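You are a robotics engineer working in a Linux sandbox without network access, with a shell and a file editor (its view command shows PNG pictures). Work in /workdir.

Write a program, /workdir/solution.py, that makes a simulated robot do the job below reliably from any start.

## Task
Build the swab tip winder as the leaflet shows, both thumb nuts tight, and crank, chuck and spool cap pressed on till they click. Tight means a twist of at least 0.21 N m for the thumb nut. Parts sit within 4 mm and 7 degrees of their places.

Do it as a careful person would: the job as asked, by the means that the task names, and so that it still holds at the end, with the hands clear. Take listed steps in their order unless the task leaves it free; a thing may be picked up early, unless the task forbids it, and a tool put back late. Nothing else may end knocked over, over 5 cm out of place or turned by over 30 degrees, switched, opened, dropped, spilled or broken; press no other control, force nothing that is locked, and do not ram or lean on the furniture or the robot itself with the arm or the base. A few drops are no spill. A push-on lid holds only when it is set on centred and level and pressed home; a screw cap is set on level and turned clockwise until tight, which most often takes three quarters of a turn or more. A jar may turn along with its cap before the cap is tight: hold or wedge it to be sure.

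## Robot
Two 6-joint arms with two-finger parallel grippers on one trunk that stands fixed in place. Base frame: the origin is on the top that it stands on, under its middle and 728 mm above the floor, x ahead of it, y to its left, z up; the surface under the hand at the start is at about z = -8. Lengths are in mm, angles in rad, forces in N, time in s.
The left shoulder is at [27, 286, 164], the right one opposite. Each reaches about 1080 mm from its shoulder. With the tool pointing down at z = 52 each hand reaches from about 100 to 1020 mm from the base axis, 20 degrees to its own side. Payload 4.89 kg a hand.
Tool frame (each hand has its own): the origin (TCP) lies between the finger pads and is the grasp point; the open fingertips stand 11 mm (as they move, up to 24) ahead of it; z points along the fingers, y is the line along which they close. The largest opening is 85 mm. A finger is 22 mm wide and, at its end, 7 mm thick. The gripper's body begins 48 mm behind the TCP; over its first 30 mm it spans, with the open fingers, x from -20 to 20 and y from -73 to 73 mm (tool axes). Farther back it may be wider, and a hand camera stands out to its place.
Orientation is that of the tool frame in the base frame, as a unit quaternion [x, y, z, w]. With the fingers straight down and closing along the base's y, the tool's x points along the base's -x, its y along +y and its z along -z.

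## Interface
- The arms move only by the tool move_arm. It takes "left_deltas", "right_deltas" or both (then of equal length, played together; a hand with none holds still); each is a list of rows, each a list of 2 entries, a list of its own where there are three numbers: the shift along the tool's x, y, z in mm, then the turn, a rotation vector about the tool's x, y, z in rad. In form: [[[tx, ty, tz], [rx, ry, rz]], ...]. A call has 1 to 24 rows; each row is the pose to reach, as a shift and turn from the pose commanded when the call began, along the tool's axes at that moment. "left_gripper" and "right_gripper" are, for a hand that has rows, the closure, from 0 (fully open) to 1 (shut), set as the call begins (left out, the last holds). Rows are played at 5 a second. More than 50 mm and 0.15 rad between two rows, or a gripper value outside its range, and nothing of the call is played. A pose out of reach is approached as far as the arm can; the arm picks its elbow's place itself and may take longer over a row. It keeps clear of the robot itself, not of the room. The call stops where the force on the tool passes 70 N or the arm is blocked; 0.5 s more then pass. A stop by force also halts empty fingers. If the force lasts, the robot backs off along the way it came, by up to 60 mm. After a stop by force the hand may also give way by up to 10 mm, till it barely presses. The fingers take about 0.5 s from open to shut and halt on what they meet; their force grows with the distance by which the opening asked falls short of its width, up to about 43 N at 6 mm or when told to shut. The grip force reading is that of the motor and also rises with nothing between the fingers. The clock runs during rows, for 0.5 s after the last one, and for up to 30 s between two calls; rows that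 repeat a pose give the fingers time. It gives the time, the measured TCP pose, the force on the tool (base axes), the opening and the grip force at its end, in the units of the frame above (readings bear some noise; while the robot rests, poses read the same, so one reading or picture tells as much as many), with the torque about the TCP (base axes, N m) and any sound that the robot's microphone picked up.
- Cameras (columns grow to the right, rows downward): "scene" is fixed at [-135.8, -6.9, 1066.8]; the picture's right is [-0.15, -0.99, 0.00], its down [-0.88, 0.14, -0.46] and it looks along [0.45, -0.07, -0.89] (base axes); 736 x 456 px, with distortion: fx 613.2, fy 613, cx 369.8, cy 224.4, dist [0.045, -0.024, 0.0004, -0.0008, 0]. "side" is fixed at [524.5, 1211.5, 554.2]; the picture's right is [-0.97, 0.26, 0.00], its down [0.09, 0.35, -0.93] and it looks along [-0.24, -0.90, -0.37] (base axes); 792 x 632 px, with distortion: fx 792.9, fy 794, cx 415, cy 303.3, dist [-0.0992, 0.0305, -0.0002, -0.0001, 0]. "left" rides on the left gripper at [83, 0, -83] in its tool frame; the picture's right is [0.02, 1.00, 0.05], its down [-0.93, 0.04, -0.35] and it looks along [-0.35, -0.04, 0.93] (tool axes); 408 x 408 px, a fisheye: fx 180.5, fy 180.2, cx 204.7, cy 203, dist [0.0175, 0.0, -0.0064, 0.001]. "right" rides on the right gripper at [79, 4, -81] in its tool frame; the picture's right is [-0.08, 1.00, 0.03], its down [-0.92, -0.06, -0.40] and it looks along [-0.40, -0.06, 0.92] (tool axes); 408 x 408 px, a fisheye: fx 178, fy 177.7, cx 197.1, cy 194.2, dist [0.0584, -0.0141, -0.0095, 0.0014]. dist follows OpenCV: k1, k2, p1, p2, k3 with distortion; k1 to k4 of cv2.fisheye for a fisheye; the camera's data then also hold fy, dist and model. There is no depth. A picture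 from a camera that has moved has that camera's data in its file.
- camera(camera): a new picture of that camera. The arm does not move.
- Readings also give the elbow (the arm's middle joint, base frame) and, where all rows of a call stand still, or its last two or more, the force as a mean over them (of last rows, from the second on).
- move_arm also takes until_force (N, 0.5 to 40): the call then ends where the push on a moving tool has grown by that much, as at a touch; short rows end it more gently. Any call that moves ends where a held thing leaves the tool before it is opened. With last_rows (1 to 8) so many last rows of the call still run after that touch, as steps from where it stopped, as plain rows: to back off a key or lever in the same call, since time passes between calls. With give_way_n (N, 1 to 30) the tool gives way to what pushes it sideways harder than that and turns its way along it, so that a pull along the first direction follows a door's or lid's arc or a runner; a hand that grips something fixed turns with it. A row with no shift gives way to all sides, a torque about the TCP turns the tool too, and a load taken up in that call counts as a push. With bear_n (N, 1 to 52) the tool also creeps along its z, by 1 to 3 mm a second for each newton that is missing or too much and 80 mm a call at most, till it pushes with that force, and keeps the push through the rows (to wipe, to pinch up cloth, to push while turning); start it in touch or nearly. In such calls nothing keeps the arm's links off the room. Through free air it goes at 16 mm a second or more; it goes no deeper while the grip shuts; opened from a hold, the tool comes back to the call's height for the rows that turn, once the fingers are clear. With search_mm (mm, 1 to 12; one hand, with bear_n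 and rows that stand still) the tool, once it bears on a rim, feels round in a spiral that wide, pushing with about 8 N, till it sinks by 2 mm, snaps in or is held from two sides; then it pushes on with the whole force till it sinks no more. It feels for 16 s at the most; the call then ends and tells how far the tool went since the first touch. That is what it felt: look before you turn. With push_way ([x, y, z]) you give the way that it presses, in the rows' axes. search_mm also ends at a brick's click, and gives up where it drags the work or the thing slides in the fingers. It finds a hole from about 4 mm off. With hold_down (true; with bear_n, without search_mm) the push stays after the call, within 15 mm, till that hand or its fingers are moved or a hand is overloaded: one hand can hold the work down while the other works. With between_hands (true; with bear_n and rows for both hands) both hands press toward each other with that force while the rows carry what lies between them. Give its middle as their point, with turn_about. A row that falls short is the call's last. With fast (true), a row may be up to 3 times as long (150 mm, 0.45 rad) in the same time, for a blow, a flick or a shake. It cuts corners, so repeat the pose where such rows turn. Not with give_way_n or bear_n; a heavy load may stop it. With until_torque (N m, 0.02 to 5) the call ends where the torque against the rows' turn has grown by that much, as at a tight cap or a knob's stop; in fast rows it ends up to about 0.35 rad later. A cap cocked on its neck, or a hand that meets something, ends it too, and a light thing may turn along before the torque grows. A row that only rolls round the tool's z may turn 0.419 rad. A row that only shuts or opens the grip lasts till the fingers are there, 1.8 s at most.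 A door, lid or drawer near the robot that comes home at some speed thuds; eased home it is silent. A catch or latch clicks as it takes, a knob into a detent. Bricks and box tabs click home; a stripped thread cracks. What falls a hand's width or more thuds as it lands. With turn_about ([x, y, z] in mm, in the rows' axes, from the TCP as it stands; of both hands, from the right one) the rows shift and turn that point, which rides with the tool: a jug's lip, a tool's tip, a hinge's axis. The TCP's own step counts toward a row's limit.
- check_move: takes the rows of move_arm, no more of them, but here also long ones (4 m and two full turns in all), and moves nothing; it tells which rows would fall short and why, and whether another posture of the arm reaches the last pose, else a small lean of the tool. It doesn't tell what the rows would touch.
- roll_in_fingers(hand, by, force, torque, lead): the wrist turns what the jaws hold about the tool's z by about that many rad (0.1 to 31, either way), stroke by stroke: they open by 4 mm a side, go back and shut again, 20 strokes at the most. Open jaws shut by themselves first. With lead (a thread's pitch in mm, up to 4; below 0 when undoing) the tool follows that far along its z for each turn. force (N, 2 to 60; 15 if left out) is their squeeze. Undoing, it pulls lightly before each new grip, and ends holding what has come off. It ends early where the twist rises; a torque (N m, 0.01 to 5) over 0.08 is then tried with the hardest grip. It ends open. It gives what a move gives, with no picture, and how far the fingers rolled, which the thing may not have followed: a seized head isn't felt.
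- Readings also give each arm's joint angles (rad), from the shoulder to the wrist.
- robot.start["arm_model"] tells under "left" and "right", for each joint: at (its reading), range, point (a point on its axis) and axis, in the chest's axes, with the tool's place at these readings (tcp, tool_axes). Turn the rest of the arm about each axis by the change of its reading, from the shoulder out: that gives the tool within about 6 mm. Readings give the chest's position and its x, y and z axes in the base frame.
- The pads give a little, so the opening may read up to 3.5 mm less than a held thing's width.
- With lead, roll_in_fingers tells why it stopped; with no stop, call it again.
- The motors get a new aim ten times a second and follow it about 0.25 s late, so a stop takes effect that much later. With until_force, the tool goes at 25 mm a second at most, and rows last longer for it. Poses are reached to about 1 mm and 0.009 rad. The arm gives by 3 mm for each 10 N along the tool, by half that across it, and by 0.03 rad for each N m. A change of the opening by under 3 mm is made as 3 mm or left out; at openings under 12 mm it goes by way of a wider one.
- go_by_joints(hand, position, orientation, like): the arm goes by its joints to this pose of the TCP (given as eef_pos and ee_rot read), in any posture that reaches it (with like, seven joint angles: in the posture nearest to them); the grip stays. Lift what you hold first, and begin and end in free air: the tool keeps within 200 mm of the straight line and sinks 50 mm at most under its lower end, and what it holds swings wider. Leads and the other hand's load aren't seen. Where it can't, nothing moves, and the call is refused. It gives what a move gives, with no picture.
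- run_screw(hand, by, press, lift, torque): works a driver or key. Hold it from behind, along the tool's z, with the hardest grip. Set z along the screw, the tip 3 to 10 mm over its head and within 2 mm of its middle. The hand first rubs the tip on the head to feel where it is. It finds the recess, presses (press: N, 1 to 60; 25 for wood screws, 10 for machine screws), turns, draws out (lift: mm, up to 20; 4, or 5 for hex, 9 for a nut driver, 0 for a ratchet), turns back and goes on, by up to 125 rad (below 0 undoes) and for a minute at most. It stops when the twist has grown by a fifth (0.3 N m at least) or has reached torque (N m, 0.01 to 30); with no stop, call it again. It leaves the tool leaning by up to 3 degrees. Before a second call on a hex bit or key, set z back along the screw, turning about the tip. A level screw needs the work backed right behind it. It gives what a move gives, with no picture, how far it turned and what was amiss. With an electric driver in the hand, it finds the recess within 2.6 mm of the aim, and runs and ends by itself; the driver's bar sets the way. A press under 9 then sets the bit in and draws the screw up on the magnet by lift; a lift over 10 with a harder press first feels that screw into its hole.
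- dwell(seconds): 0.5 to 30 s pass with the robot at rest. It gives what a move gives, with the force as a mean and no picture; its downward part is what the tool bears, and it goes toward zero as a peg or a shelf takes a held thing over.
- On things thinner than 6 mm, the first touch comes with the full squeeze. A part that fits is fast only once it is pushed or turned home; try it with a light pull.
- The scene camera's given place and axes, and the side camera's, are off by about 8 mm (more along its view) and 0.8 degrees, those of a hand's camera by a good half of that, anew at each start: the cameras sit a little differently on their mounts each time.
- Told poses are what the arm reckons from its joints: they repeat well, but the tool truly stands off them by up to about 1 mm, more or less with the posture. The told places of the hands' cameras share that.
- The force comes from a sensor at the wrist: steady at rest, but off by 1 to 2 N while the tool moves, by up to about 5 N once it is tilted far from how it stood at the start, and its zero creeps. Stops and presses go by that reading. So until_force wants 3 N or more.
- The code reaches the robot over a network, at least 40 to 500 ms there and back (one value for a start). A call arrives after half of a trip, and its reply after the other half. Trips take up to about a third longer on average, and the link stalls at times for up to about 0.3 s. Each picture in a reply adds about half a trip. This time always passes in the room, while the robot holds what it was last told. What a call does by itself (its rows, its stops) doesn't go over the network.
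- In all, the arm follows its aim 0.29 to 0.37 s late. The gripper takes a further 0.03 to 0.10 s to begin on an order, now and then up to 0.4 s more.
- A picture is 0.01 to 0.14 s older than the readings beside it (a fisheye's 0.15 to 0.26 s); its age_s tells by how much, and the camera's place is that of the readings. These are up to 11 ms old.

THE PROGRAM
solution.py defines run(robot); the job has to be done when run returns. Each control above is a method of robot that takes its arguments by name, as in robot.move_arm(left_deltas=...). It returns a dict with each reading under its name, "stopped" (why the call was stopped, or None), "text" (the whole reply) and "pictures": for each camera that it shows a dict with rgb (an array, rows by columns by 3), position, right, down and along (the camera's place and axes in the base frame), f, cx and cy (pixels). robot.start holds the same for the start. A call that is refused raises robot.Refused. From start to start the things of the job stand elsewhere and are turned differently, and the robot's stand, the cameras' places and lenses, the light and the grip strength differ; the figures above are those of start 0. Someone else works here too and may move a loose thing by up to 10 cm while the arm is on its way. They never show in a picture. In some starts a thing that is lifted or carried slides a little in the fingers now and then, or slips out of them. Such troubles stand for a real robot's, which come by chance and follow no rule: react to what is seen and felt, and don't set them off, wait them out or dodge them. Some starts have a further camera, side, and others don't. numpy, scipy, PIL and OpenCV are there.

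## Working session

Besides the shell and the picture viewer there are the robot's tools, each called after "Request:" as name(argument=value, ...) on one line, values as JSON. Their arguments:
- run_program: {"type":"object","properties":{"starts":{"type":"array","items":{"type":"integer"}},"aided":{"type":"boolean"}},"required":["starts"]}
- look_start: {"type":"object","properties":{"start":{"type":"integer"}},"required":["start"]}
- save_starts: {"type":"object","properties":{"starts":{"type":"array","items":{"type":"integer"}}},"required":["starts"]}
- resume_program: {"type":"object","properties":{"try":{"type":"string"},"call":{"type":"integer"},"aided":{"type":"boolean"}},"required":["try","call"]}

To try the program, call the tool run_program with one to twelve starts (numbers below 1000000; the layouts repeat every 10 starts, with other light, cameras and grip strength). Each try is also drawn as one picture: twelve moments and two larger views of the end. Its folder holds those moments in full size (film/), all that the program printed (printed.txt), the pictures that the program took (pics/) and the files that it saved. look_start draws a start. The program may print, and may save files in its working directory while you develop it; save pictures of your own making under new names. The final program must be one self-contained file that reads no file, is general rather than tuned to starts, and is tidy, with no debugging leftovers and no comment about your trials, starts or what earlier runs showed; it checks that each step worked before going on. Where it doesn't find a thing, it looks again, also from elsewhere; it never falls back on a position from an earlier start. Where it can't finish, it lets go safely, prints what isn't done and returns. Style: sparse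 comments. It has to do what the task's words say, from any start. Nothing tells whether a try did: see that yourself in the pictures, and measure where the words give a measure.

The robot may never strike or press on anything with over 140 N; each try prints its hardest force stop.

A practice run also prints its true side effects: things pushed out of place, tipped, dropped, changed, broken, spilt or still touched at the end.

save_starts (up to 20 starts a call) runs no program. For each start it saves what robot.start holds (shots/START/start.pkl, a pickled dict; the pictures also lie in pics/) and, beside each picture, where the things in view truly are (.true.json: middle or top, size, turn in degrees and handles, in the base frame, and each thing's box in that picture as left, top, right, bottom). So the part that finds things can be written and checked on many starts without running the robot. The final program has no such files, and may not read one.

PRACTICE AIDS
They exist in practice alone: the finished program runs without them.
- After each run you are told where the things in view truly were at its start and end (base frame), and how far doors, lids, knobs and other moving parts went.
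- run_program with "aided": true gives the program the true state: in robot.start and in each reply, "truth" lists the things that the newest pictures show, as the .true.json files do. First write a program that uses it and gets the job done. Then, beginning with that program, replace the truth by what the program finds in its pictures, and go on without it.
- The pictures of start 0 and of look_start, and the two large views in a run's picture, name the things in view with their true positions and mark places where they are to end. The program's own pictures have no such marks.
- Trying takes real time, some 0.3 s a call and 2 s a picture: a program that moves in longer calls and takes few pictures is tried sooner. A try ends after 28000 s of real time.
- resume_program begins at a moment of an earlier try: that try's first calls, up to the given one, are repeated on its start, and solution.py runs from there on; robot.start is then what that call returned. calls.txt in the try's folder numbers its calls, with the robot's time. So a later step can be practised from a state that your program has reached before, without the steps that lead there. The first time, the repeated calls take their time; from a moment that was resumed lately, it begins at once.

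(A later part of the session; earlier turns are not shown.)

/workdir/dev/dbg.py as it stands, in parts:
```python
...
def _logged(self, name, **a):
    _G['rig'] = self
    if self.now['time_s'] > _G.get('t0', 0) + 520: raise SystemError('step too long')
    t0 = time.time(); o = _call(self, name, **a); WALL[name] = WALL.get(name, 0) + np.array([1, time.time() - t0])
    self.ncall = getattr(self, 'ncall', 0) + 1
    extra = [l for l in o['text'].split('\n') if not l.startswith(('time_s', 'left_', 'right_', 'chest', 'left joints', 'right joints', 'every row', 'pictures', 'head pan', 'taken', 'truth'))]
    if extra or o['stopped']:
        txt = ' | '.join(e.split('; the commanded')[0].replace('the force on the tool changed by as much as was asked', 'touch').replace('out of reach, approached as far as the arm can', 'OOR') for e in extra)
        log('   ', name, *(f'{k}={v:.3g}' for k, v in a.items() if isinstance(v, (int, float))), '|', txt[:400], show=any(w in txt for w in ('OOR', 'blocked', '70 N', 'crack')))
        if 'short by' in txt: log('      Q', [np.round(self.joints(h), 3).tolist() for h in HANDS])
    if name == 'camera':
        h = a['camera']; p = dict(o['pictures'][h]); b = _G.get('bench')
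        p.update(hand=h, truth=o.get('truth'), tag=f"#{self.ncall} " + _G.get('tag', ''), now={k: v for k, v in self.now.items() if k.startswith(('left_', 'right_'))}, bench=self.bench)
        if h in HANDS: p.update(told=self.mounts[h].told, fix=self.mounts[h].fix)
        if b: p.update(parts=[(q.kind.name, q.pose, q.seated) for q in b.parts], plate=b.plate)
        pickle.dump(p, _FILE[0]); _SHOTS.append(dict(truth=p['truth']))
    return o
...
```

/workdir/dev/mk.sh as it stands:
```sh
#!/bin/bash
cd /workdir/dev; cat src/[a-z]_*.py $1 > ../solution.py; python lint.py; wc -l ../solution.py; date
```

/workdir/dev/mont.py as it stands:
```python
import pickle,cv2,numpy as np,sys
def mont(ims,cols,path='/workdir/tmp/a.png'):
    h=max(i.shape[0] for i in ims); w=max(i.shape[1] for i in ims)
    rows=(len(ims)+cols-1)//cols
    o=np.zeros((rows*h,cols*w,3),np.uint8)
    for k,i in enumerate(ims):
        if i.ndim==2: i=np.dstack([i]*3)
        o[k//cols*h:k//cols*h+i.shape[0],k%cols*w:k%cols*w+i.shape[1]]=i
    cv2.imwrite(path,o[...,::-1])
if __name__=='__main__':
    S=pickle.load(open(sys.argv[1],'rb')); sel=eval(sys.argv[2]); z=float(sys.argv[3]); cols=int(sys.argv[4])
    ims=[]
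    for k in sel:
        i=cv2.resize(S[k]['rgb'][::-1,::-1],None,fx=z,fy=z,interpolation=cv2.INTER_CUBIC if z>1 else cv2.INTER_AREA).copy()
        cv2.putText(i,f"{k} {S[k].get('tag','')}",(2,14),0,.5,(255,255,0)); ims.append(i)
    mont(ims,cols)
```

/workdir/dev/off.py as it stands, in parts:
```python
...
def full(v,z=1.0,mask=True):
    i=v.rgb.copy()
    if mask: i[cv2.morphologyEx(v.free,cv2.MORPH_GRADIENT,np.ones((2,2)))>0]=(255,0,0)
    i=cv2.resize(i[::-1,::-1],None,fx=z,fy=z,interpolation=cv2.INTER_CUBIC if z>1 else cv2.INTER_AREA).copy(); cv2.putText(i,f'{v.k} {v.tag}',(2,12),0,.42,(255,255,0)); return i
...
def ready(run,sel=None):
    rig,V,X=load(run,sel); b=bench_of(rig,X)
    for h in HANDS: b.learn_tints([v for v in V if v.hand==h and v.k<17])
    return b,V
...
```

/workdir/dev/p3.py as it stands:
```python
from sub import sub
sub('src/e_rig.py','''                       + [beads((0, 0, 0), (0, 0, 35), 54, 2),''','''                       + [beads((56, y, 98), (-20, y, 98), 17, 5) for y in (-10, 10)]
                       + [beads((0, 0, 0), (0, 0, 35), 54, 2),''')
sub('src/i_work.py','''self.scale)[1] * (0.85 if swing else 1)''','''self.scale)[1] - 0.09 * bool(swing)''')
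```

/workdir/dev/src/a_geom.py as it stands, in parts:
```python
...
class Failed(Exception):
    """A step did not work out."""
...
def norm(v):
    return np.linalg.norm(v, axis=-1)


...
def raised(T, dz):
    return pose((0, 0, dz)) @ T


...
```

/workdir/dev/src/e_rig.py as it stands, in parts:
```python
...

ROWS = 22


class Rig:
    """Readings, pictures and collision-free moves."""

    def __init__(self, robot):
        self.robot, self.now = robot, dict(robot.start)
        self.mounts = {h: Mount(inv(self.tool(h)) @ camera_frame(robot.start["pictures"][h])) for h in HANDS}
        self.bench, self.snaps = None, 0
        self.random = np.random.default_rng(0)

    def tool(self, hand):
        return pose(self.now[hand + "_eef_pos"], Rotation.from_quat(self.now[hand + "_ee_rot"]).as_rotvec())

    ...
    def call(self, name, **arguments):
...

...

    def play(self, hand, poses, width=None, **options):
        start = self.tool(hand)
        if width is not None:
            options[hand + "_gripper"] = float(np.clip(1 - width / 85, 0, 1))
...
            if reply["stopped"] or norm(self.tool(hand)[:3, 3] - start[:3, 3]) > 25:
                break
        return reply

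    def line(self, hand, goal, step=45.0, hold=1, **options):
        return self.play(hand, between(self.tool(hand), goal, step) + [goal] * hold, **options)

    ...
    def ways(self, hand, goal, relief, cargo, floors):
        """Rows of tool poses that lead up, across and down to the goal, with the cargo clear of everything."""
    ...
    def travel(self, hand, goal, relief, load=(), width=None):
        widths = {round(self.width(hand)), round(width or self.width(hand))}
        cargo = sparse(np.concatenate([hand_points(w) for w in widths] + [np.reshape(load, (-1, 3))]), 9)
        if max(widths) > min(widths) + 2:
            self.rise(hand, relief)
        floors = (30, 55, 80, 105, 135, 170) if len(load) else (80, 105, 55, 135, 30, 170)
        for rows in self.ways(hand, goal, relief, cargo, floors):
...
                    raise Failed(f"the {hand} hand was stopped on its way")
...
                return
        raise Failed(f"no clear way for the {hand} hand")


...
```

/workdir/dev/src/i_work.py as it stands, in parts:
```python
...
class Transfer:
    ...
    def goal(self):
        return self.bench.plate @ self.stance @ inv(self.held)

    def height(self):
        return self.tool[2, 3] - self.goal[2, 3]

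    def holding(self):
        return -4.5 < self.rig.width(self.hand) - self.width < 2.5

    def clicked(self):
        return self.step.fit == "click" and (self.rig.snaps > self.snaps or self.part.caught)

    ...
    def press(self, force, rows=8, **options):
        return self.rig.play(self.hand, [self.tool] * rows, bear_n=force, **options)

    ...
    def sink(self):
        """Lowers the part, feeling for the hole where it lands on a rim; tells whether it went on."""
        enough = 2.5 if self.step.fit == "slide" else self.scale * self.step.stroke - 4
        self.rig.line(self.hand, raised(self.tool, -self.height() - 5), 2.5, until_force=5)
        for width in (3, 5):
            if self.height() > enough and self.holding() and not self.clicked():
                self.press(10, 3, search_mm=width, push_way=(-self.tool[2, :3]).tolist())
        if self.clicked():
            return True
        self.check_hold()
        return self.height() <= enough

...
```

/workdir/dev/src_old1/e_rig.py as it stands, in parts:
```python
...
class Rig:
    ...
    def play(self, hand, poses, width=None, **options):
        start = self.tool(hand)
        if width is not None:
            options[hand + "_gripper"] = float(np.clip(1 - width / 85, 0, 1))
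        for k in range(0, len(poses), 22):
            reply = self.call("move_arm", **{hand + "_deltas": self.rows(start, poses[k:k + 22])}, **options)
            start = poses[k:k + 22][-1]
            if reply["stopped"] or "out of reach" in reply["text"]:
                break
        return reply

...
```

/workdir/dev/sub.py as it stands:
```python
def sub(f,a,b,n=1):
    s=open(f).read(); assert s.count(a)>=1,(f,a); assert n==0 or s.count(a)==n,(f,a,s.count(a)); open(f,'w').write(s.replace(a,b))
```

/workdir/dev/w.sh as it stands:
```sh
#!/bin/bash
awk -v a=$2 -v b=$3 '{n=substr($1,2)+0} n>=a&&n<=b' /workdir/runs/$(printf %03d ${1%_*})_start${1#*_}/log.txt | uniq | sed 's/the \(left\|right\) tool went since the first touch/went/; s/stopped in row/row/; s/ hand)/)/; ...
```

```bash
cd /workdir/dev; cat > p4.py <<'E'
from sub import sub
f='src/e_rig.py'
s=open(f).read()
a=s.index('        for rows in self.ways(hand, goal, relief, cargo, floors):'); b=s.index('        raise Failed(f"no clear way')
s=s[:a]+'''        for rows in self.ways(hand, goal, relief, cargo, floors):
            while rows and self.reachable(hand, rows[:ROWS]):
                if self.play(hand, rows[:ROWS], width=width)["stopped"]:
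                    raise Failed(f"the {hand} hand was stopped on its way")
                rows = rows[ROWS:]
            if not rows and norm(self.tool(hand)[:3, 3] - goal[:3, 3]) < 7:
                return
'''+s[b:]
open(f,'w').write(s)
sub(f,'''        for k in range(0, len(poses), 22):
            reply = self.call("move_arm", **{hand + "_deltas": self.rows(start, poses[k:k + 22])}, **options)
            start = poses[k:k + 22][-1]''','''        for k in range(0, len(poses), ROWS):
            reply = self.call("move_arm", **{hand + "_deltas": self.rows(start, poses[k:k + ROWS])}, **options)
            start = poses[k:k + ROWS][-1]''')
sub(f,'''    def play(self, hand''','''    def reachable(self, hand, poses):
        return "fall short" not in self.call("check_move", **{hand + "_deltas": self.rows(self.tool(hand), poses)})["text"]

    def play(self, hand''')
sub(f,'''class Rig:''','''ROWS = 22


class Rig:''')
E
python p4.py; ./mk.sh dbg.py; grep -n -B6 -A4 "70 N" ../runs/016_start6/log.txt | grep -v "check_move\|  Q " | cut -c1-260; ./w.sh 16_25 180 600 | grep -v "check_move\| Q " | head -30
```

```text
1872 ../solution.py
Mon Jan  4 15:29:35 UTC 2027
137-#206 t=218   inspect 3 0.74 idler at [254.3 136.4  10.7] tilt 0 TRUE d=[-0.3 -0.4  0.3] tilt 0 [shot 41]
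138-#206 t=218   plan left slant 0 w 43 final room [46.9 47.9]
139-#212 t=228   pick [87] held [-0.6 -0.   0. ] [0. 0. 0.] w -0.2 idler at [255.6 135.7  10.3] tilt 0 TRUE d=[-1.6  0.3  0.7] tilt 0 [shot 43]
140-#216 t=233   plate True [0.1 0.3] -0.02 0.78
141-#216 t=233   watch True [92, 90, 93, 84, 91, 60, 55] held [-0.4  0.   0.2] [ 0. -0. -0.] w -0.2 idler at [217.2 -70.2  66.1] tilt 0 TRUE d=[-0.2  1.2  0.9] tilt 0 [shot 44]
142-#218 t=236     move_arm until_force=5 | stopped in row 6 (left hand): touch
143:#219 t=253     move_arm bear_n=10 search_mm=3 | the left tool went since the first touch: [0.0, -1.1, -1.1] | stops so far: 1, the hardest at 70 N | stopped in row 3 (left hand): the force on the tool passed its limit at 70 N (the readings are from after t
144-#219 t=253   press 10 3 [ 0.3 -2.1 -2. ] F [ 3.3  3.3 -0.3]
145-#219 t=253   sink [ 0.3 -2.1 -2. ] F [ 3.3  3.3 -0.3]
146-#219 t=253   let_go [ 0.3 -2.1 -2. ] F [ 3.3  3.3 -0.3]
147:#220 t=254     move_arm left_gripper=0.306 | stops so far: 1, the hardest at 70 N
148:#221 t=255     move_arm | stops so far: 1, the hardest at 70 N
149:#223 t=260     move_arm left_gripper=0 | stops so far: 1, the hardest at 70 N
150:#224 t=262     move_arm left_gripper=0 | stops so far: 1, the hardest at 70 N
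151:#227 t=264     move_arm | stops so far: 1, the hardest at 70 N
--
162-#232 t=264   FAILED in travel : no clear way for the left hand
163-#232 t=264   plate True [-0.2 -0.4] 0.03 0.66
164-#232 t=264   confirm True 0.81 [ 0.8 -0.1  0. ] idler at [215.4 -70.   32.8] tilt 0 TRUE d=[0.6 0.  0.2] tilt 0 [shot 45]
165-#232 t=264 == large red wheel
166:#234 t=270     move_arm | stops so far: 1, the hardest at 70 N
167:#235 t=272     move_arm | stops so far: 1, the hardest at 70 N
168:#237 t=277     move_arm right_gripper=0 | stops so far: 1, the hardest at 70 N
169:#238 t=278     move_arm right_gripper=0 | stops so far: 1, the hardest at 70 N
170:#241 t=280     move_arm | stops so far: 1, the hardest at 70 N
--
183-#247 t=280   FAILED in travel : no clear way for the right hand
184:#249 t=284     move_arm right_gripper=0 | stops so far: 1, the hardest at 70 N
--
226-#269 t=284   FAILED in travel : no clear way for the right hand
227:#271 t=292     move_arm | stops so far: 1, the hardest at 70 N
228:#272 t=293     move_arm | stops so far: 1, the hardest at 70 N
229:#274 t=298     move_arm left_gripper=0 | stops so far: 1, the hardest at 70 N
230:#277 t=302     move_arm left_gripper=0 | stops so far: 1, the hardest at 70 N
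231-#278 t=302   inspect 4 0.57 red at [ 72.9 102.4   9.8] tilt 126 TRUE d=[ 0.1 -0.4  1.2] tilt 126 [shot 49]
232-#278 t=302   plan right slant 75 w 55 stage room [14.7 27.5]
233:#280 t=325     move_arm | stops so far: 1, the hardest at 70 N
234:#281 t=327     move_arm | stops so far: 1, the hardest at 70 N
235:#283 t=332     move_arm right_gripper=0.247 | stops so far: 1, the hardest at 70 N
236:#284 t=334     move_arm right_gripper=0.247 | stops so far: 1, the hardest at 70 N
237:#286 t=336     move_arm until_force=6 | stops so far: 1, the hardest at 70 N
238:#287 t=338     move_arm right_gripper=1 | stops so far: 1, the hardest at 70 N
239-#288 t=338   pick [52] held [ 0.2 -0.2 -0. ] [-0.  0. -0.] w -0.2 red at [ 73.8 102.4  10.1] tilt 126 TRUE d=[0.2 0.6 0.9] tilt 126 [shot 51]
240:#289 t=339     move_arm | stops so far: 1, the hardest at 70 N
--
255-#296 t=339   FAILED in travel : no clear way for the right hand
256-#296 t=339   set_aside
257:#298 t=344     move_arm | stops so far: 1, the hardest at 70 N
258:#299 t=346     move_arm until_force=3 | stops so far: 1, the hardest at 70 N | stopped in row 10 (right hand): touch
259-#299 t=346   let_go [ 0.1 -8.5  7.7] F [ 0.4 -0.7  1.2]
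260:#300 t=347     move_arm right_gripper=0.212 | stops so far: 1, the hardest at 70 N
261:#301 t=348     move_arm | stops so far: 1, the hardest at 70 N
262:#302 t=350     move_arm | stops so far: 1, the hardest at 70 N
263:#304 t=355     move_arm right_gripper=0 | stops so far: 1, the hardest at 70 N
264:#305 t=357     move_arm right_gripper=0 | stops so far: 1, the hardest at 70 N
265:#308 t=360     move_arm right_gripper=0 | stops so far: 1, the hardest at 70 N
266:#311 t=363     move_arm right_gripper=0 | stops so far: 1, the hardest at 70 N
--
279-#318 t=363   FAILED in travel : no clear way for the right hand
280-#318 t=363   inspect 3 0.49 red at [351.4 -10.5  21.4] tilt 126 TRUE d=[ 0.6 -0.5  1.6] tilt 126 [shot 54]
281-#318 t=363   plan right slant 90 w 55 stage room [49.5 12. ]
282:#320 t=384     move_arm right_gripper=0.165 | stops so far: 1, the hardest at 70 N
283:#322 t=386     move_arm until_force=6 | stops so far: 1, the hardest at 70 N
284:#323 t=388     move_arm right_gripper=1 | stops so far: 1, the hardest at 70 N
285-#324 t=388   pick [54] held [-1.1  0.4  0. ] [ 0. -0. -0.] w -0.6 red at [353.4 -11.5  22.2] tilt 126 TRUE d=[-1.4  0.5  0.8] tilt 126 [shot 56]
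286:#325 t=389     move_arm | stops so far: 1, the hardest at 70 N
287:#327 t=394     move_arm | stops so far: 1, the hardest at 70 N
288:#328 t=396     move_arm | stops so far: 1, the hardest at 70 N
289:#329 t=399     move_arm until_force=3 | stops so far: 1, the hardest at 70 N | stopped in row 10 (right hand): touch
290-#329 t=399   let_go [ 0.4  0.4 -1.4] F [-0.4 -1.7  1.4]
291:#330 t=400     move_arm right_gripper=0.165 | stops so far: 1, the hardest at 70 N
292:#331 t=401     move_arm | stops so far: 1, the hardest at 70 N
293:#332 t=402     move_arm | stops so far: 1, the hardest at 70 N
294:#334 t=407     move_arm right_gripper=0 | stops so far: 1, the hardest at 70 N
295:#335 t=409     move_arm right_gripper=0 | stops so far: 1, the hardest at 70 N
296:#338 t=412     move_arm right_gripper=0 | stops so far: 1, the hardest at 70 N
297:#341 t=416     move_arm right_gripper=0 | stops so far: 1, the hardest at 70 N
--
325-#354 t=416   FAILED in travel : no clear way for the right hand
326:#356 t=422     move_arm right_gripper=0 | stops so far: 1, the hardest at 70 N
327:#359 t=426     move_arm right_gripper=0 | stops so far: 1, the hardest at 70 N
328:#362 t=429     move_arm right_gripper=0 | stops so far: 1, the hardest at 70 N
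--
356-#375 t=429   FAILED in travel : no clear way for the right hand
357:#377 t=435     move_arm right_gripper=0 | stops so far: 1, the hardest at 70 N
358:#380 t=438     move_arm right_gripper=0 | stops so far: 1, the hardest at 70 N
359:#383 t=442     move_arm right_gripper=0 | stops so far: 1, the hardest at 70 N
--
372-#390 t=442   FAILED in travel : no clear way for the right hand
373-#390 t=442   inspect 3 0.62 red at [358.6 -11.7  29.5] tilt 30 TRUE d=[ 0.4 -0.3  1.5] tilt 30 [shot 65]
374-#390 t=442   plan right slant 0 w 55 final room [33.2 47. ]
375:#392 t=448     move_arm right_gripper=0.165 | stops so far: 1, the hardest at 70 N
376:#394 t=450     move_arm until_force=6 | stops so far: 1, the hardest at 70 N
377:#395 t=452     move_arm right_gripper=1 | stops so far: 1, the hardest at 70 N
378-#396 t=452   pick [81] held [0. 0. 0.] [ 0. -0. -0.] w -0.2 red at [357.9  -9.7  30.3] tilt 30 TRUE d=[ 1.1 -2.3  0.7] tilt 30 [shot 67]
379:#397 t=453     move_arm | stops so far: 1, the hardest at 70 N
380:#399 t=458     move_arm | stops so far: 1, the hardest at 70 N
381-#400 t=458   plate True [-0.4  0. ] -0.18 0.74
382-#400 t=458   watch True [56, 56, 64, 42, 60, 27, 11] held [0.2 0.3 0.2] [0.  0.2 0. ] w -0.2 red at [208.2 -21.3  71.4] tilt 0 TRUE d=[-0.2 -1.7  2.6] tilt 1 [shot 68]
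383:#401 t=459     move_arm until_force=5 | stops so far: 1, the hardest at 70 N
384:#402 t=461     move_arm until_force=5 | stops so far: 1, the hardest at 70 N | stopped in row 7 (right hand): touch
385:#403 t=464     move_arm bear_n=10 search_mm=3 | the right tool went since the first touch: [0.0, 0.0, -9.7] | stops so far: 1, the hardest at 70 N | stopped in row 3 (right hand): it sank and bears again, or is held from two sides
386-#403 t=464   press 10 3 [-0.2  0.9 -1. ] F [0.5 0.7 0.2]
387-#403 t=464   sink [-0.2  0.9 -1. ] F [0.5 0.7 0.2]
388-#403 t=464   let_go [-0.2  0.9 -1. ] F [0.5 0.7 0.2]
389:#404 t=466     move_arm right_gripper=0.165 | stops so far: 1, the hardest at 70 N
390:#405 t=467     move_arm | stops so far: 1, the hardest at 70 N
391:#406 t=468     move_arm | stops so far: 1, the hardest at 70 N
392:#408 t=471     move_arm right_gripper=0 | stops so far: 1, the hardest at 70 N
--
403-#414 t=471   FAILED in travel : no clear way for the right hand
404-#414 t=471   plate True [-0.   0.1] 0.11 0.92
405-#414 t=471   confirm True 0.82 [ 1.1 -1.7  0. ] red at [207.6 -20.   41.7] tilt 0 TRUE d=[ 1.4 -1.   2.3] tilt 0 [shot 69]
406-#414 t=471 == spacer sleeve
407:#416 t=477     move_arm | stops so far: 1, the hardest at 70 N
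414-#419 t=477   FAILED in travel : no clear way for the left hand
415:#421 t=483     move_arm left_gripper=0 | stops so far: 1, the hardest at 70 N
416:#422 t=484     move_arm left_gripper=0 | stops so far: 1, the hardest at 70 N
417:#425 t=488     move_arm left_gripper=0 | stops so far: 1, the hardest at 70 N
418:#428 t=492     move_arm left_gripper=0 | stops so far: 1, the hardest at 70 N
419-#429 t=492   inspect 3 0.78 sleeve at [209.1 194.1  13.5] tilt 0 TRUE d=[-0.1 -0.1  0.5] tilt 0 [shot 72]
420-#429 t=492   plan right slant 0 w 17 final room [49.6 47.3]
421:#431 t=498     move_arm | stops so far: 1, the hardest at 70 N
422:#433 t=504     move_arm right_gripper=0.612 | stops so far: 1, the hardest at 70 N
423:#434 t=506     move_arm right_gripper=0.612 | stops so far: 1, the hardest at 70 N
424:#436 t=508     move_arm until_force=6 | stops so far: 1, the hardest at 70 N
425:#437 t=509     move_arm right_gripper=1 | stops so far: 1, the hardest at 70 N
426-#438 t=509   pick [61] held [-0.2  0.2 -0. ] [ 0.  0. -0.] w 0.2 sleeve at [209.1 194.1  13.8] tilt 0 TRUE d=[ 0.9 -0.1  0.2] tilt 0 [shot 74]
427:#439 t=511     move_arm | stops so far: 1, the hardest at 70 N
--
446-#448 t=511   FAILED in travel : no clear way for the right hand
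447-#448 t=511   set_aside
448:#449 t=512     move_arm | stops so far: 1, the hardest at 70 N
449:#451 t=515     move_arm | stops so far: 1, the hardest at 70 N
450:#452 t=518     move_arm until_force=3 | stops so far: 1, the hardest at 70 N | stopped in row 9 (right hand): touch
451-#452 t=518   let_go [157.6 -41.  -21.2] F [0.2 0.4 0.6]
452:#453 t=519     move_arm right_gripper=0.612 | stops so far: 1, the hardest at 70 N
453:#454 t=520     move_arm | stops so far: 1, the hardest at 70 N
454:#456 t=524     move_arm right_gripper=0 | stops so far: 1, the hardest at 70 N
455:#459 t=528     move_arm right_gripper=0 | stops so far: 1, the hardest at 70 N
456-#460 t=528   inspect 2 0.90 sleeve at [358.2 -12.9  13.1] tilt 0 TRUE d=[ 0.8 -0.1  0.9] tilt 0 [shot 76]
457-#460 t=528   plan left slant 0 w 17 final room [47.9 46.9]
458:#462 t=534     move_arm | stops so far: 1, the hardest at 70 N
459:#464 t=539     move_arm left_gripper=0.612 | stops so far: 1, the hardest at 70 N
460:#465 t=540     move_arm left_gripper=0.612 | stops so far: 1, the hardest at 70 N
461:#467 t=542     move_arm until_force=6 | stops so far: 1, the hardest at 70 N
462:#468 t=544     move_arm left_gripper=1 | stops so far: 1, the hardest at 70 N
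463-#469 t=544   pick [84] held [-0.5  0.   0. ] [ 0.  0. -0.] w 0.2 sleeve at [359.5 -13.5  13.6] tilt 0 TRUE d=[-0.5  0.5  0.4] tilt 0 [shot 78]
464:#470 t=545     move_arm | stops so far: 1, the hardest at 70 N
465:#472 t=550     move_arm | stops so far: 1, the hardest at 70 N
466-#473 t=550   plate True [ 0.4 -1.4] -0.10 0.82
467-#473 t=550   watch True [51, 50, 47, 37, 29, 23, 30] held [-0.2  0.1  0.2] [0.  0.1 0. ] w 0.2 sleeve at [200.3  28.3  93.9] tilt 0 TRUE d=[0.7 0.7 1.1] tilt 0 [shot 79]
468:#474 t=551     move_arm until_force=5 | stops so far: 1, the hardest at 70 N
469:#475 t=556     move_arm until_force=5 | stops so far: 1, the hardest at 70 N | stopped in row 22 (left hand): touch
470-#475 t=556   sink [-0.2 -0.3  0.3] F [-0.4 -0.2  0.2]
471-#475 t=556   let_go [-0.2 -0.3  0.3] F [-0.4 -0.2  0.2]
472:#476 t=558     move_arm left_gripper=0.612 | stops so far: 1, the hardest at 70 N
473:#477 t=559     move_arm | stops so far: 1, the hardest at 70 N
474:#478 t=560     move_arm | stops so far: 1, the hardest at 70 N
475:#480 t=563     move_arm left_gripper=0 | stops so far: 1, the hardest at 70 N
--
486-#486 t=563   FAILED in travel : no clear way for the left hand
487-#486 t=563   plate True [0.5 0. ] 0.06 0.71
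488-#486 t=563   confirm True 0.76 [ 0.9 -0.5  0. ] sleeve at [200.7  26.3  34.3] tilt 0 TRUE d=[0.3 0.7 1.7] tilt 0 [shot 80]
489-#486 t=563 == spacer sleeve
490:#488 t=568     move_arm | stops so far: 1, the hardest at 70 N
491:#490 t=574     move_arm right_gripper=0 | stops so far: 1, the hardest at 70 N
492:#491 t=576     move_arm right_gripper=0 | stops so far: 1, the hardest at 70 N
493:#494 t=580     move_arm right_gripper=0 | stops so far: 1, the hardest at 70 N
494-#495 t=580   inspect 2 0.85 sleeve at [231.2 338.2   1.4] tilt 0 TRUE d=[ 0.8 -0.2  0.6] tilt 0 [shot 82]
495-#495 t=580   plan right slant 0 w 17 final room [41.7 47.5]
496:#497 t=585     move_arm right_gripper=0.612 | stops so far: 1, the hardest at 70 N
497:#499 t=587     move_arm until_force=6 | stops so far: 1, the hardest at 70 N
498:#500 t=588     move_arm right_gripper=1 | stops so far: 1, the hardest at 70 N
499-#501 t=588   pick [80] held [0.4 0.1 0. ] [ 0. -0.  0.] w 0.2 sleeve at [231.7 337.8   1.8] tilt 0 TRUE d=[0.3 0.2 0.2] tilt 0 [shot 84]
500:#502 t=590     move_arm | stops so far: 1, the hardest at 70 N
501:#504 t=594     move_arm | stops so far: 1, the hardest at 70 N
502-#505 t=594   plate True [-0.3  1.6] 0.07 0.75
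503-#505 t=594   watch True [75, 79, 61, 56, 53, 18, 41] held [ 0.3  0.1 -0.1] [ 0.  -0.1 -0. ] w 0.2 sleeve at [ 229.6 -149.9   92.9] tilt 1 TRUE d=[ 0.4 -0.1  0.1] tilt 1 [shot 85]
504:#506 t=595     move_arm until_force=5 | stops so far: 1, the hardest at 70 N
505:#507 t=600     move_arm until_force=5 | stops so far: 1, the hardest at 70 N | stopped in row 22 (right hand): touch
506-#507 t=600   sink [0.4 0.2 0.9] F [0.5 0.8 0.7]
507-#507 t=600   let_go [0.4 0.2 0.9] F [0.5 0.8 0.7]
508:#508 t=601     move_arm right_gripper=0.659 | stops so far: 1, the hardest at 70 N
509:#509 t=602     move_arm | stops so far: 1, the hardest at 70 N
510:#510 t=603     move_arm | stops so far: 1, the hardest at 70 N
511:#512 t=607     move_arm right_gripper=0 | stops so far: 1, the hardest at 70 N
512:#515 t=612     move_arm right_gripper=0 | stops so far: 1, the hardest at 70 N
513:#516 t=615     move_arm right_gripper=0 | stops so far: 1, the hardest at 70 N
514-#517 t=615   plate True [-0.   0.3] -0.09 0.63
515-#517 t=615   confirm True 0.57 [0.1 0.4 0. ] sleeve at [ 228.  -147.6   35.3] tilt 0 TRUE d=[ 1.  -0.4  0.7] tilt 0 [shot 87]
< truncated lines 194-277 >
...8     move_arm right_gripper=1 | stops so far: 1, the hardest at 70 N
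785-#700 t=738   pick [73] held [ 0.2  0.1 -0. ] [-0.   0.  -0.1] w -0.1 bar at [235.6 282.   17.6] tilt 0 TRUE d=[ 0.4 -0.   0.4] tilt 0 [shot 111]
786:#701 t=740     move_arm | stops so far: 1, the hardest at 70 N
--
823-#718 t=740   FAILED in travel : no clear way for the right hand
824:#719 t=743     move_arm until_force=4 | stops so far: 1, the hardest at 70 N | stopped in row 6 (right hand): touch
825-#719 t=743   let_go [ 21.1 342.6 -31.2] F [-0.2  1.3 -0.3]
826:#720 t=745     move_arm right_gripper=0.482 | stops so far: 1, the hardest at 70 N
827:#721 t=746     move_arm | stops so far: 1, the hardest at 70 N
828:#723 t=748     move_arm right_gripper=0 | stops so far: 1, the hardest at 70 N
829:#726 t=752     move_arm right_gripper=0 | stops so far: 1, the hardest at 70 N
830-#727 t=752   inspect 2 0.75 bar at [235.9 282.8  17.9] tilt 0 TRUE d=[0.1 0.2 0.1] tilt 0 [shot 113]
831-#727 t=752   plan right slant 0 w 28 final room [52.8 46.9]
832:#729 t=756     move_arm right_gripper=0.482 | stops so far: 1, the hardest at 70 N
833:#731 t=758     move_arm until_force=6 | stops so far: 1, the hardest at 70 N
834:#732 t=759     move_arm right_gripper=1 | stops so far: 1, the hardest at 70 N
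835-#733 t=759   pick [73] held [0.3 0.1 0. ] [ 0.  -0.   0.1] w -0.1 bar at [235.8 282.9  17.7] tilt 0 TRUE d=[0.2 0.1 0.3] tilt 0 [shot 115]
836:#734 t=761     move_arm | stops so far: 1, the hardest at 70 N
--
873-#751 t=761   FAILED in travel : no clear way for the right hand
874:#752 t=764     move_arm until_force=4 | stops so far: 1, the hardest at 70 N | stopped in row 6 (right hand): touch
875-#752 t=764   let_go [ 20.7 342.7 -31.3] F [0.4 1.1 0.3]
876:#753 t=765     move_arm right_gripper=0.482 | stops so far: 1, the hardest at 70 N
877:#754 t=766     move_arm | stops so far: 1, the hardest at 70 N
878:#756 t=769     move_arm right_gripper=0 | stops so far: 1, the hardest at 70 N
879:#759 t=772     move_arm right_gripper=0 | stops so far: 1, the hardest at 70 N
880-#760 t=772   inspect 2 0.71 bar at [235.4 282.5  17.7] tilt 0 TRUE d=[0.6 0.5 0.3] tilt 0 [shot 117]
881-#760 t=772   plan right slant 0 w 28 final room [52.5 46.9]
882:#762 t=776     move_arm right_gripper=0.482 | stops so far: 1, the hardest at 70 N
883:#764 t=779     move_arm until_force=6 | stops so far: 1, the hardest at 70 N
884:#765 t=780     move_arm right_gripper=1 | stops so far: 1, the hardest at 70 N
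885-#766 t=780   pick [73] held [-0.3  0.1  0. ] [-0.  0. -0.] w -0.1 bar at [235.7 282.5  18. ] tilt 0 TRUE d=[0.3 0.5 0. ] tilt 0 [shot 119]
886:#767 t=781     move_arm | stops so far: 1, the hardest at 70 N
--
925-#785 t=781   FAILED in travel : no clear way for the right hand
926:#786 t=785     move_arm until_force=4 | stops so far: 1, the hardest at 70 N | stopped in row 6 (right hand): touch
927-#786 t=785   let_go [ 21.5 341.9 -31.1] F [-0.1  1.1  0.9]
928:#787 t=786     move_arm right_gripper=0.482 | stops so far: 1, the hardest at 70 N
929:#788 t=787     move_arm | stops so far: 1, the hardest at 70 N
930:#790 t=790     move_arm right_gripper=0 | stops so far: 1, the hardest at 70 N
931:#793 t=793     move_arm right_gripper=0 | stops so far: 1, the hardest at 70 N
932-#794 t=793   inspect 2 0.73 bar at [235.5 282.5  17.5] tilt 0 TRUE d=[0.5 0.5 0.5] tilt 0 [shot 121]
933-#794 t=793   plan right slant 0 w 28 final room [52.6 46.9]
934:#796 t=797     move_arm right_gripper=0.482 | stops so far: 1, the hardest at 70 N
935:#798 t=799     move_arm until_force=6 | stops so far: 1, the hardest at 70 N
936:#799 t=800     move_arm right_gripper=1 | stops so far: 1, the hardest at 70 N
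937-#800 t=800   pick [72] held [0.  0.2 0. ] [-0. -0.  0.] w -0.1 bar at [235.8 282.2  18.1] tilt 0 TRUE d=[ 0.2  0.8 -0.1] tilt 0 [shot 123]
938:#801 t=802     move_arm | stops so far: 1, the hardest at 70 N
--
975-#818 t=802   FAILED in travel : no clear way for the right hand
976:#819 t=805     move_arm until_force=4 | stops so far: 1, the hardest at 70 N | stopped in row 6 (right hand): touch
977-#819 t=805   let_go [ 21.  341.9 -30.7] F [0.3 0.6 0.7]
978:#820 t=806     move_arm right_gripper=0.482 | stops so far: 1, the hardest at 70 N
979:#821 t=808     move_arm | stops so far: 1, the hardest at 70 N
980:#823 t=810     move_arm right_gripper=0 | stops so far: 1, the hardest at 70 N
981:#826 t=813     move_arm right_gripper=0 | stops so far: 1, the hardest at 70 N
982-#827 t=813   inspect 2 0.73 bar at [235.3 282.1  17.8] tilt 0 TRUE d=[ 0.7 -0.1  0.2] tilt 0 [shot 125]
983-#827 t=813   plan right slant 0 w 28 final room [52.5 46.9]
984:#829 t=817     move_arm right_gripper=0.482 | stops so far: 1, the hardest at 70 N
985:#831 t=820     move_arm until_force=6 | stops so far: 1, the hardest at 70 N
986:#832 t=821     move_arm right_gripper=1 | stops so far: 1, the hardest at 70 N
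987-#833 t=821   pick [75] held [-0.4  0.   0. ] [-0.   0.  -0.1] w -0.1 bar at [235.1 282.2  17.3] tilt 0 TRUE d=[ 0.9 -0.2  0.7] tilt 0 [shot 127]
988:#834 t=823     move_arm | stops so far: 1, the hardest at 70 N
--
1025-#851 t=823   FAILED in travel : no clear way for the right hand
1026:#852 t=826     move_arm until_force=4 | stops so far: 1, the hardest at 70 N | stopped in row 6 (right hand): touch
1027-#852 t=826   let_go [ 20.9 341.4 -31.5] F [0.  0.2 1.8]
1028:#853 t=827     move_arm right_gripper=0.482 | stops so far: 1, the hardest at 70 N
1029:#854 t=828     move_arm | stops so far: 1, the hardest at 70 N
1030:#856 t=831     move_arm right_gripper=0 | stops so far: 1, the hardest at 70 N
1031:#859 t=834     move_arm right_gripper=0 | stops so far: 1, the hardest at 70 N
1032-#860 t=834   inspect 2 0.72 bar at [235.  282.1  17.6] tilt 0 TRUE d=[ 0.  -0.1  0.4] tilt 0 [shot 129]
1033-#860 t=834   plan right slant 0 w 28 final room [52.1 46.9]
1034:#862 t=838     move_arm right_gripper=0.482 | stops so far: 1, the hardest at 70 N
1035:#864 t=841     move_arm until_force=6 | stops so far: 1, the hardest at 70 N
1036:#865 t=843     move_arm right_gripper=1 | stops so far: 1, the hardest at 70 N
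1037-#866 t=843   pick [73] held [-0.   0.2  0. ] [ 0.  -0.   0.2] w -0.1 bar at [235.2 281.9  18.6] tilt 0 TRUE d=[-0.2  0.1 -0.6] tilt 0 [shot 131]
1038:#867 t=844     move_arm | stops so far: 1, the hardest at 70 N
--
1077-#885 t=844   FAILED in travel : no clear way for the right hand
1078:#886 t=847     move_arm until_force=4 | stops so far: 1, the hardest at 70 N | stopped in row 6 (right hand): touch
1079-#886 t=847   let_go [ 20.6 341.7 -30.2] F [-0.1  0.9 -0.2]
1080:#887 t=849     move_arm right_gripper=0.482 | stops so far: 1, the hardest at 70 N
1081:#888 t=850     move_arm | stops so far: 1, the hardest at 70 N
1082:#890 t=852     move_arm right_gripper=0 | stops so far: 1, the hardest at 70 N
1083:#893 t=856     move_arm right_gripper=0 | stops so far: 1, the hardest at 70 N
1084-#894 t=856   inspect 2 0.71 bar at [234.7 281.8  17.6] tilt 0 TRUE d=[0.3 0.2 0.4] tilt 0 [shot 133]
1085-#894 t=856   plan right slant 0 w 28 final room [52.  46.9]
1086:#896 t=860     move_arm right_gripper=0.482 | stops so far: 1, the hardest at 70 N
1087:#898 t=862     move_arm until_force=6 | stops so far: 1, the hardest at 70 N
1088:#899 t=863     move_arm right_gripper=1 | stops so far: 1, the hardest at 70 N
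1089-#900 t=863   pick [71] held [0.4 0.1 0. ] [0.  0.  0.3] w -0.1 bar at [234.8 281.8  17.7] tilt 0 TRUE d=[0.2 0.2 0.3] tilt 0 [shot 135]
1090:#901 t=865     move_arm | stops so far: 1, the hardest at 70 N
--
1129-#919 t=865   FAILED in travel : no clear way for the right hand
1130:#920 t=868     move_arm until_force=4 | stops so far: 1, the hardest at 70 N | stopped in row 6 (right hand): touch
1131-#920 t=868   let_go [ 19.9 341.8 -31.2] F [-0.1  0.9 -0.1]
1132:#921 t=869     move_arm right_gripper=0.482 | stops so far: 1, the hardest at 70 N
1133:#922 t=870     move_arm | stops so far: 1, the hardest at 70 N
1134:#924 t=873     move_arm right_gripper=0 | stops so far: 1, the hardest at 70 N
1135:#927 t=876     move_arm right_gripper=0 | stops so far: 1, the hardest at 70 N
1136-#928 t=876   inspect 2 0.71 bar at [234.4 281.8  17.6] tilt 0 TRUE d=[0.6 0.2 0.4] tilt 0 [shot 137]
1137-#928 t=876   plan right slant 0 w 28 final room [51.6 46.9]
1138:#930 t=880     move_arm right_gripper=0.482 | stops so far: 1, the hardest at 70 N
1139:#932 t=883     move_arm until_force=6 | stops so far: 1, the hardest at 70 N
1140:#933 t=884     move_arm right_gripper=1 | stops so far: 1, the hardest at 70 N
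1141-#934 t=884   pick [67] held [-0.   0.2 -0. ] [-0.   0.  -0.1] w -0.1 bar at [234.7 281.8  18.2] tilt 0 TRUE d=[ 0.3  0.2 -0.2] tilt 0 [shot 139]
1142:#935 t=885     move_arm | stops so far: 1, the hardest at 70 N
--
1181-#953 t=885   FAILED in travel : no clear way for the right hand
1182:#954 t=889     move_arm until_force=4 | stops so far: 1, the hardest at 70 N | stopped in row 6 (right hand): touch
1183-#954 t=889   let_go [ 20.2 341.6 -30.6] F [0.3 0.8 0.1]
1184:#955 t=890     move_arm right_gripper=0.482 | stops so far: 1, the hardest at 70 N
1185:#956 t=891     move_arm | stops so far: 1, the hardest at 70 N
1186:#958 t=894     move_arm right_gripper=0 | stops so far: 1, the hardest at 70 N
1187:#961 t=897     move_arm right_gripper=0 | stops so far: 1, the hardest at 70 N
1188-#962 t=897   inspect 2 0.72 bar at [234.4 281.9  17.6] tilt 0 TRUE d=[0.6 0.1 0.4] tilt 0 [shot 141]
1189-#962 t=897   plan right slant 0 w 28 final room [51.6 46.9]
1190:#964 t=901     move_arm right_gripper=0.482 | stops so far: 1, the hardest at 70 N
1191:#966 t=903     move_arm until_force=6 | stops so far: 1, the hardest at 70 N
1192:#967 t=904     move_arm right_gripper=1 | stops so far: 1, the hardest at 70 N
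1193-#968 t=904   pick [73] held [0.2 0.1 0. ] [ 0.  -0.   0.2] w -0.1 bar at [234.8 281.7  17.8] tilt 0 TRUE d=[0.2 0.3 0.2] tilt 0 [shot 143]
1194:#969 t=905     move_arm | stops so far: 1, the hardest at 70 N
--
1233-#987 t=905   FAILED in travel : no clear way for the right hand
1234:#988 t=909     move_arm until_force=4 | stops so far: 1, the hardest at 70 N | stopped in row 6 (right hand): touch
1235-#988 t=909   let_go [ 20.  341.9 -31. ] F [-0.6  0.2  1.1]
1236:#989 t=910     move_arm right_gripper=0.482 | stops so far: 1, the hardest at 70 N
1237:#990 t=911     move_arm | stops so far: 1, the hardest at 70 N
1238:#992 t=914     move_arm right_gripper=0 | stops so far: 1, the hardest at 70 N
1239:#995 t=917     move_arm right_gripper=0 | stops so far: 1, the hardest at 70 N
1240-#996 t=917   inspect 2 0.69 bar at [234.1 281.7  17.1] tilt 0 TRUE d=[0.9 0.3 0.9] tilt 0 [shot 145]
1241-#996 t=917   plan right slant 0 w 28 final room [51.4 46.9]
1242:#998 t=921     move_arm right_gripper=0.482 | stops so far: 1, the hardest at 70 N
1243:#1000 t=924     move_arm until_force=6 | stops so far: 1, the hardest at 70 N
1244:#1001 t=925     move_arm right_gripper=1 | stops so far: 1, the hardest at 70 N
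1245-#1002 t=925   pick [68] held [ 0.8  0.1 -0. ] [ 0.  -0.   0.1] w -0.1 bar at [235.6 281.8  17.8] tilt 0 TRUE d=[0.4 0.2 0.2] tilt 0 [shot 147]
1246:#1003 t=926     move_arm | stops so far: 1, the hardest at 70 N
--
1285-#1021 t=926   FAILED in travel : no clear way for the right hand
1286:#1022 t=930     move_arm until_force=4 | stops so far: 1, the hardest at 70 N | stopped in row 6 (right hand): touch
1287-#1022 t=930   let_go [ 20.4 342.1 -30.8] F [0.2 1.2 0.3]
1288:#1023 t=931     move_arm right_gripper=0.482 | stops so far: 1, the hardest at 70 N
1289:#1024 t=932     move_arm | stops so far: 1, the hardest at 70 N
1290:#1026 t=935     move_arm right_gripper=0 | stops so far: 1, the hardest at 70 N
1291:#1029 t=938     move_arm right_gripper=0 | stops so far: 1, the hardest at 70 N
1292-#1030 t=938   inspect 2 0.73 bar at [235.4 281.8  17.3] tilt 0 TRUE d=[0.6 0.2 0.7] tilt 0 [shot 149]
1293-#1030 t=938   plan right slant 0 w 28 final room [52.7 46.9]
1294:#1032 t=942     move_arm right_gripper=0.482 | stops so far: 1, the hardest at 70 N
1295:#1034 t=944     move_arm until_force=6 | stops so far: 1, the hardest at 70 N
1296:#1035 t=945     move_arm right_gripper=1 | stops so far: 1, the hardest at 70 N
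1297-#1036 t=945   pick [70] held [0.6 0.1 0. ] [ 0.  -0.   0.2] w -0.1 bar at [235.7 282.1  17.7] tilt 0 TRUE d=[ 0.3 -0.1  0.3] tilt 0 [shot 151]
1298:#1037 t=947     move_arm | stops so far: 1, the hardest at 70 N
--
1335-#1054 t=947   FAILED in travel : no clear way for the right hand
1336:#1055 t=950     move_arm until_force=4 | stops so far: 1, the hardest at 70 N | stopped in row 6 (right hand): touch
1337-#1055 t=950   let_go [ 20.8 342.2 -31. ] F [0.5 0.8 0.4]
1338:#1056 t=951     move_arm right_gripper=0.482 | stops so far: 1, the hardest at 70 N
1339:#1057 t=952     move_arm | stops so far: 1, the hardest at 70 N
1340-#1057 t=952   FAILED in install : the bridge bar could not be fitted (no clear way for the right hand)
1341:#1059 t=954     move_arm left_gripper=0 | stops so far: 1, the hardest at 70 N
#187 t=252 FAILED in travel : no clear way for the right hand
#187 t=252 plate True [0.2 0.4] -0.21 0.78
#187 t=252 confirm True 0.27 [0.6 0.1 0. ] idler at [222.2 -71.8 29.2] tilt 0 TRUE d=[ 0.8 -0.2 -0.2] tilt 0 [shot 41]
#187 t=252 == large red wheel
#196 t=270 LOSE red [244.6 -62.3 21.7] red inspect
#196 t=270 inspect 0 0.27 red at [173.1 105. 31.3] tilt 0 TRUE d=[ 1.9 -2. 0.7] tilt 0 [shot 43]
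#211 t=287 hunt red at [174.2 103. 32.6] tilt 0 TRUE d=[ 0.8 -0. -0.6] tilt 0 [shot 47] 0.73
#220 t=304 LOSE red [244.6 -62.3 21.7] red inspect
#220 t=304 inspect 0 0.73 red at [174.2 103. 32.6] tilt 0 TRUE d=[ 0.8 -0. -0.6] tilt 0 [shot 49]
#265 t=359 survey 13
#265 t=359 hunt red at [ 6. -319.2 31.2] tilt 63 TRUE d=[169. 422.2 0.8] tilt 0 [shot 62] 0.40
#274 t=376 LOSE red [244.6 -62.3 21.7] red inspect
#274 t=376 inspect 0 0.11 red at [ 6. -319.2 31.2] tilt 63 TRUE d=[169. 422.2 0.8] tilt 0 [shot 64]
#321 t=430 survey 13
#321 t=430 hunt red NONE 0.00
#362 t=477 FAILED in travel : no clear way for the right hand
#367 t=477 FAILED in travel : no clear way for the right hand
#377 t=493 survey 11
#377 t=493 hunt red at [138. 333.4 19.4] tilt 126 TRUE d=[ 37. -230.4 12.6] tilt 0 [shot 88] 0.41
#386 t=506 FAILED in travel : no clear way for the left hand
#393 t=518 LOSE red [244.6 -62.3 21.7] red inspect
#393 t=518 inspect 0 0.15 red at [138. 333.4 19.4] tilt 126 TRUE d=[ 37. -230.4 12.6] tilt 0 [shot 91]
#446 t=579 survey 14
#446 t=579 hunt red at [ 35.5 -318.9 19.3] tilt 126 TRUE d=[139.5 421.9 12.7] tilt 0 [shot 105] 0.36
#460 t=599 LOSE red [244.6 -62.3 21.7] red inspect
#460 t=599 inspect 0 0.11 red at [ 35.5 -318.9 19.3] tilt 126 TRUE d=[139.5 421.9 12.7] tilt 0 [shot 109]
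#487 t=618 FAILED in travel : no clear way for the right hand
#496 t=618 FAILED in travel : no clear way for the right hand
#518 t=647 survey 12
#518 t=647 hunt red at [ 44.6 -333.1 29.3] tilt 73 TRUE d=[130.4 436.1 2.7] tilt 0 [shot 121] 0.54
```

```bash
cd /workdir/dev; export OMP_NUM_THREADS=1 OPENBLAS_NUM_THREADS=1; cat > p5.py <<'E'
from sub import sub
f='src/i_work.py'
s=open(f).read()
a=s.index('        self.rig.line(self.hand, raised(self.tool, -self.height() - 5), 2.5'); b=s.index('        if self.clicked():\n            return True')
s=s[:a]+'''        widths, before = [5, 3], np.inf
        while widths and self.height() > enough and self.holding() and not self.clicked():
            sank, before = before - self.height(), self.height()
            if sank > 1.5:
                self.rig.line(self.hand, raised(self.tool, -self.height() - 5), 2.5 if np.isinf(sank) else 1.2, until_force=5)
            else:
                self.press(10, 3, search_mm=widths.pop(), push_way=(-self.tool[2, :3]).tolist())
'''+s[b:]
open(f,'w').write(s)
sub('dbg.py',"'taken', 'truth'))","'taken', 'truth', 'stops so far'))")
E
python p5.py; cat > t21.py <<'E'
from off import *
b,V=ready((16,25),lambda k,s:k<17 or k in(41,42,48,55))
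mont([full(v,0.8) for v in V[17:]],4)
E
python t21.py
```

```text
(no output)
```

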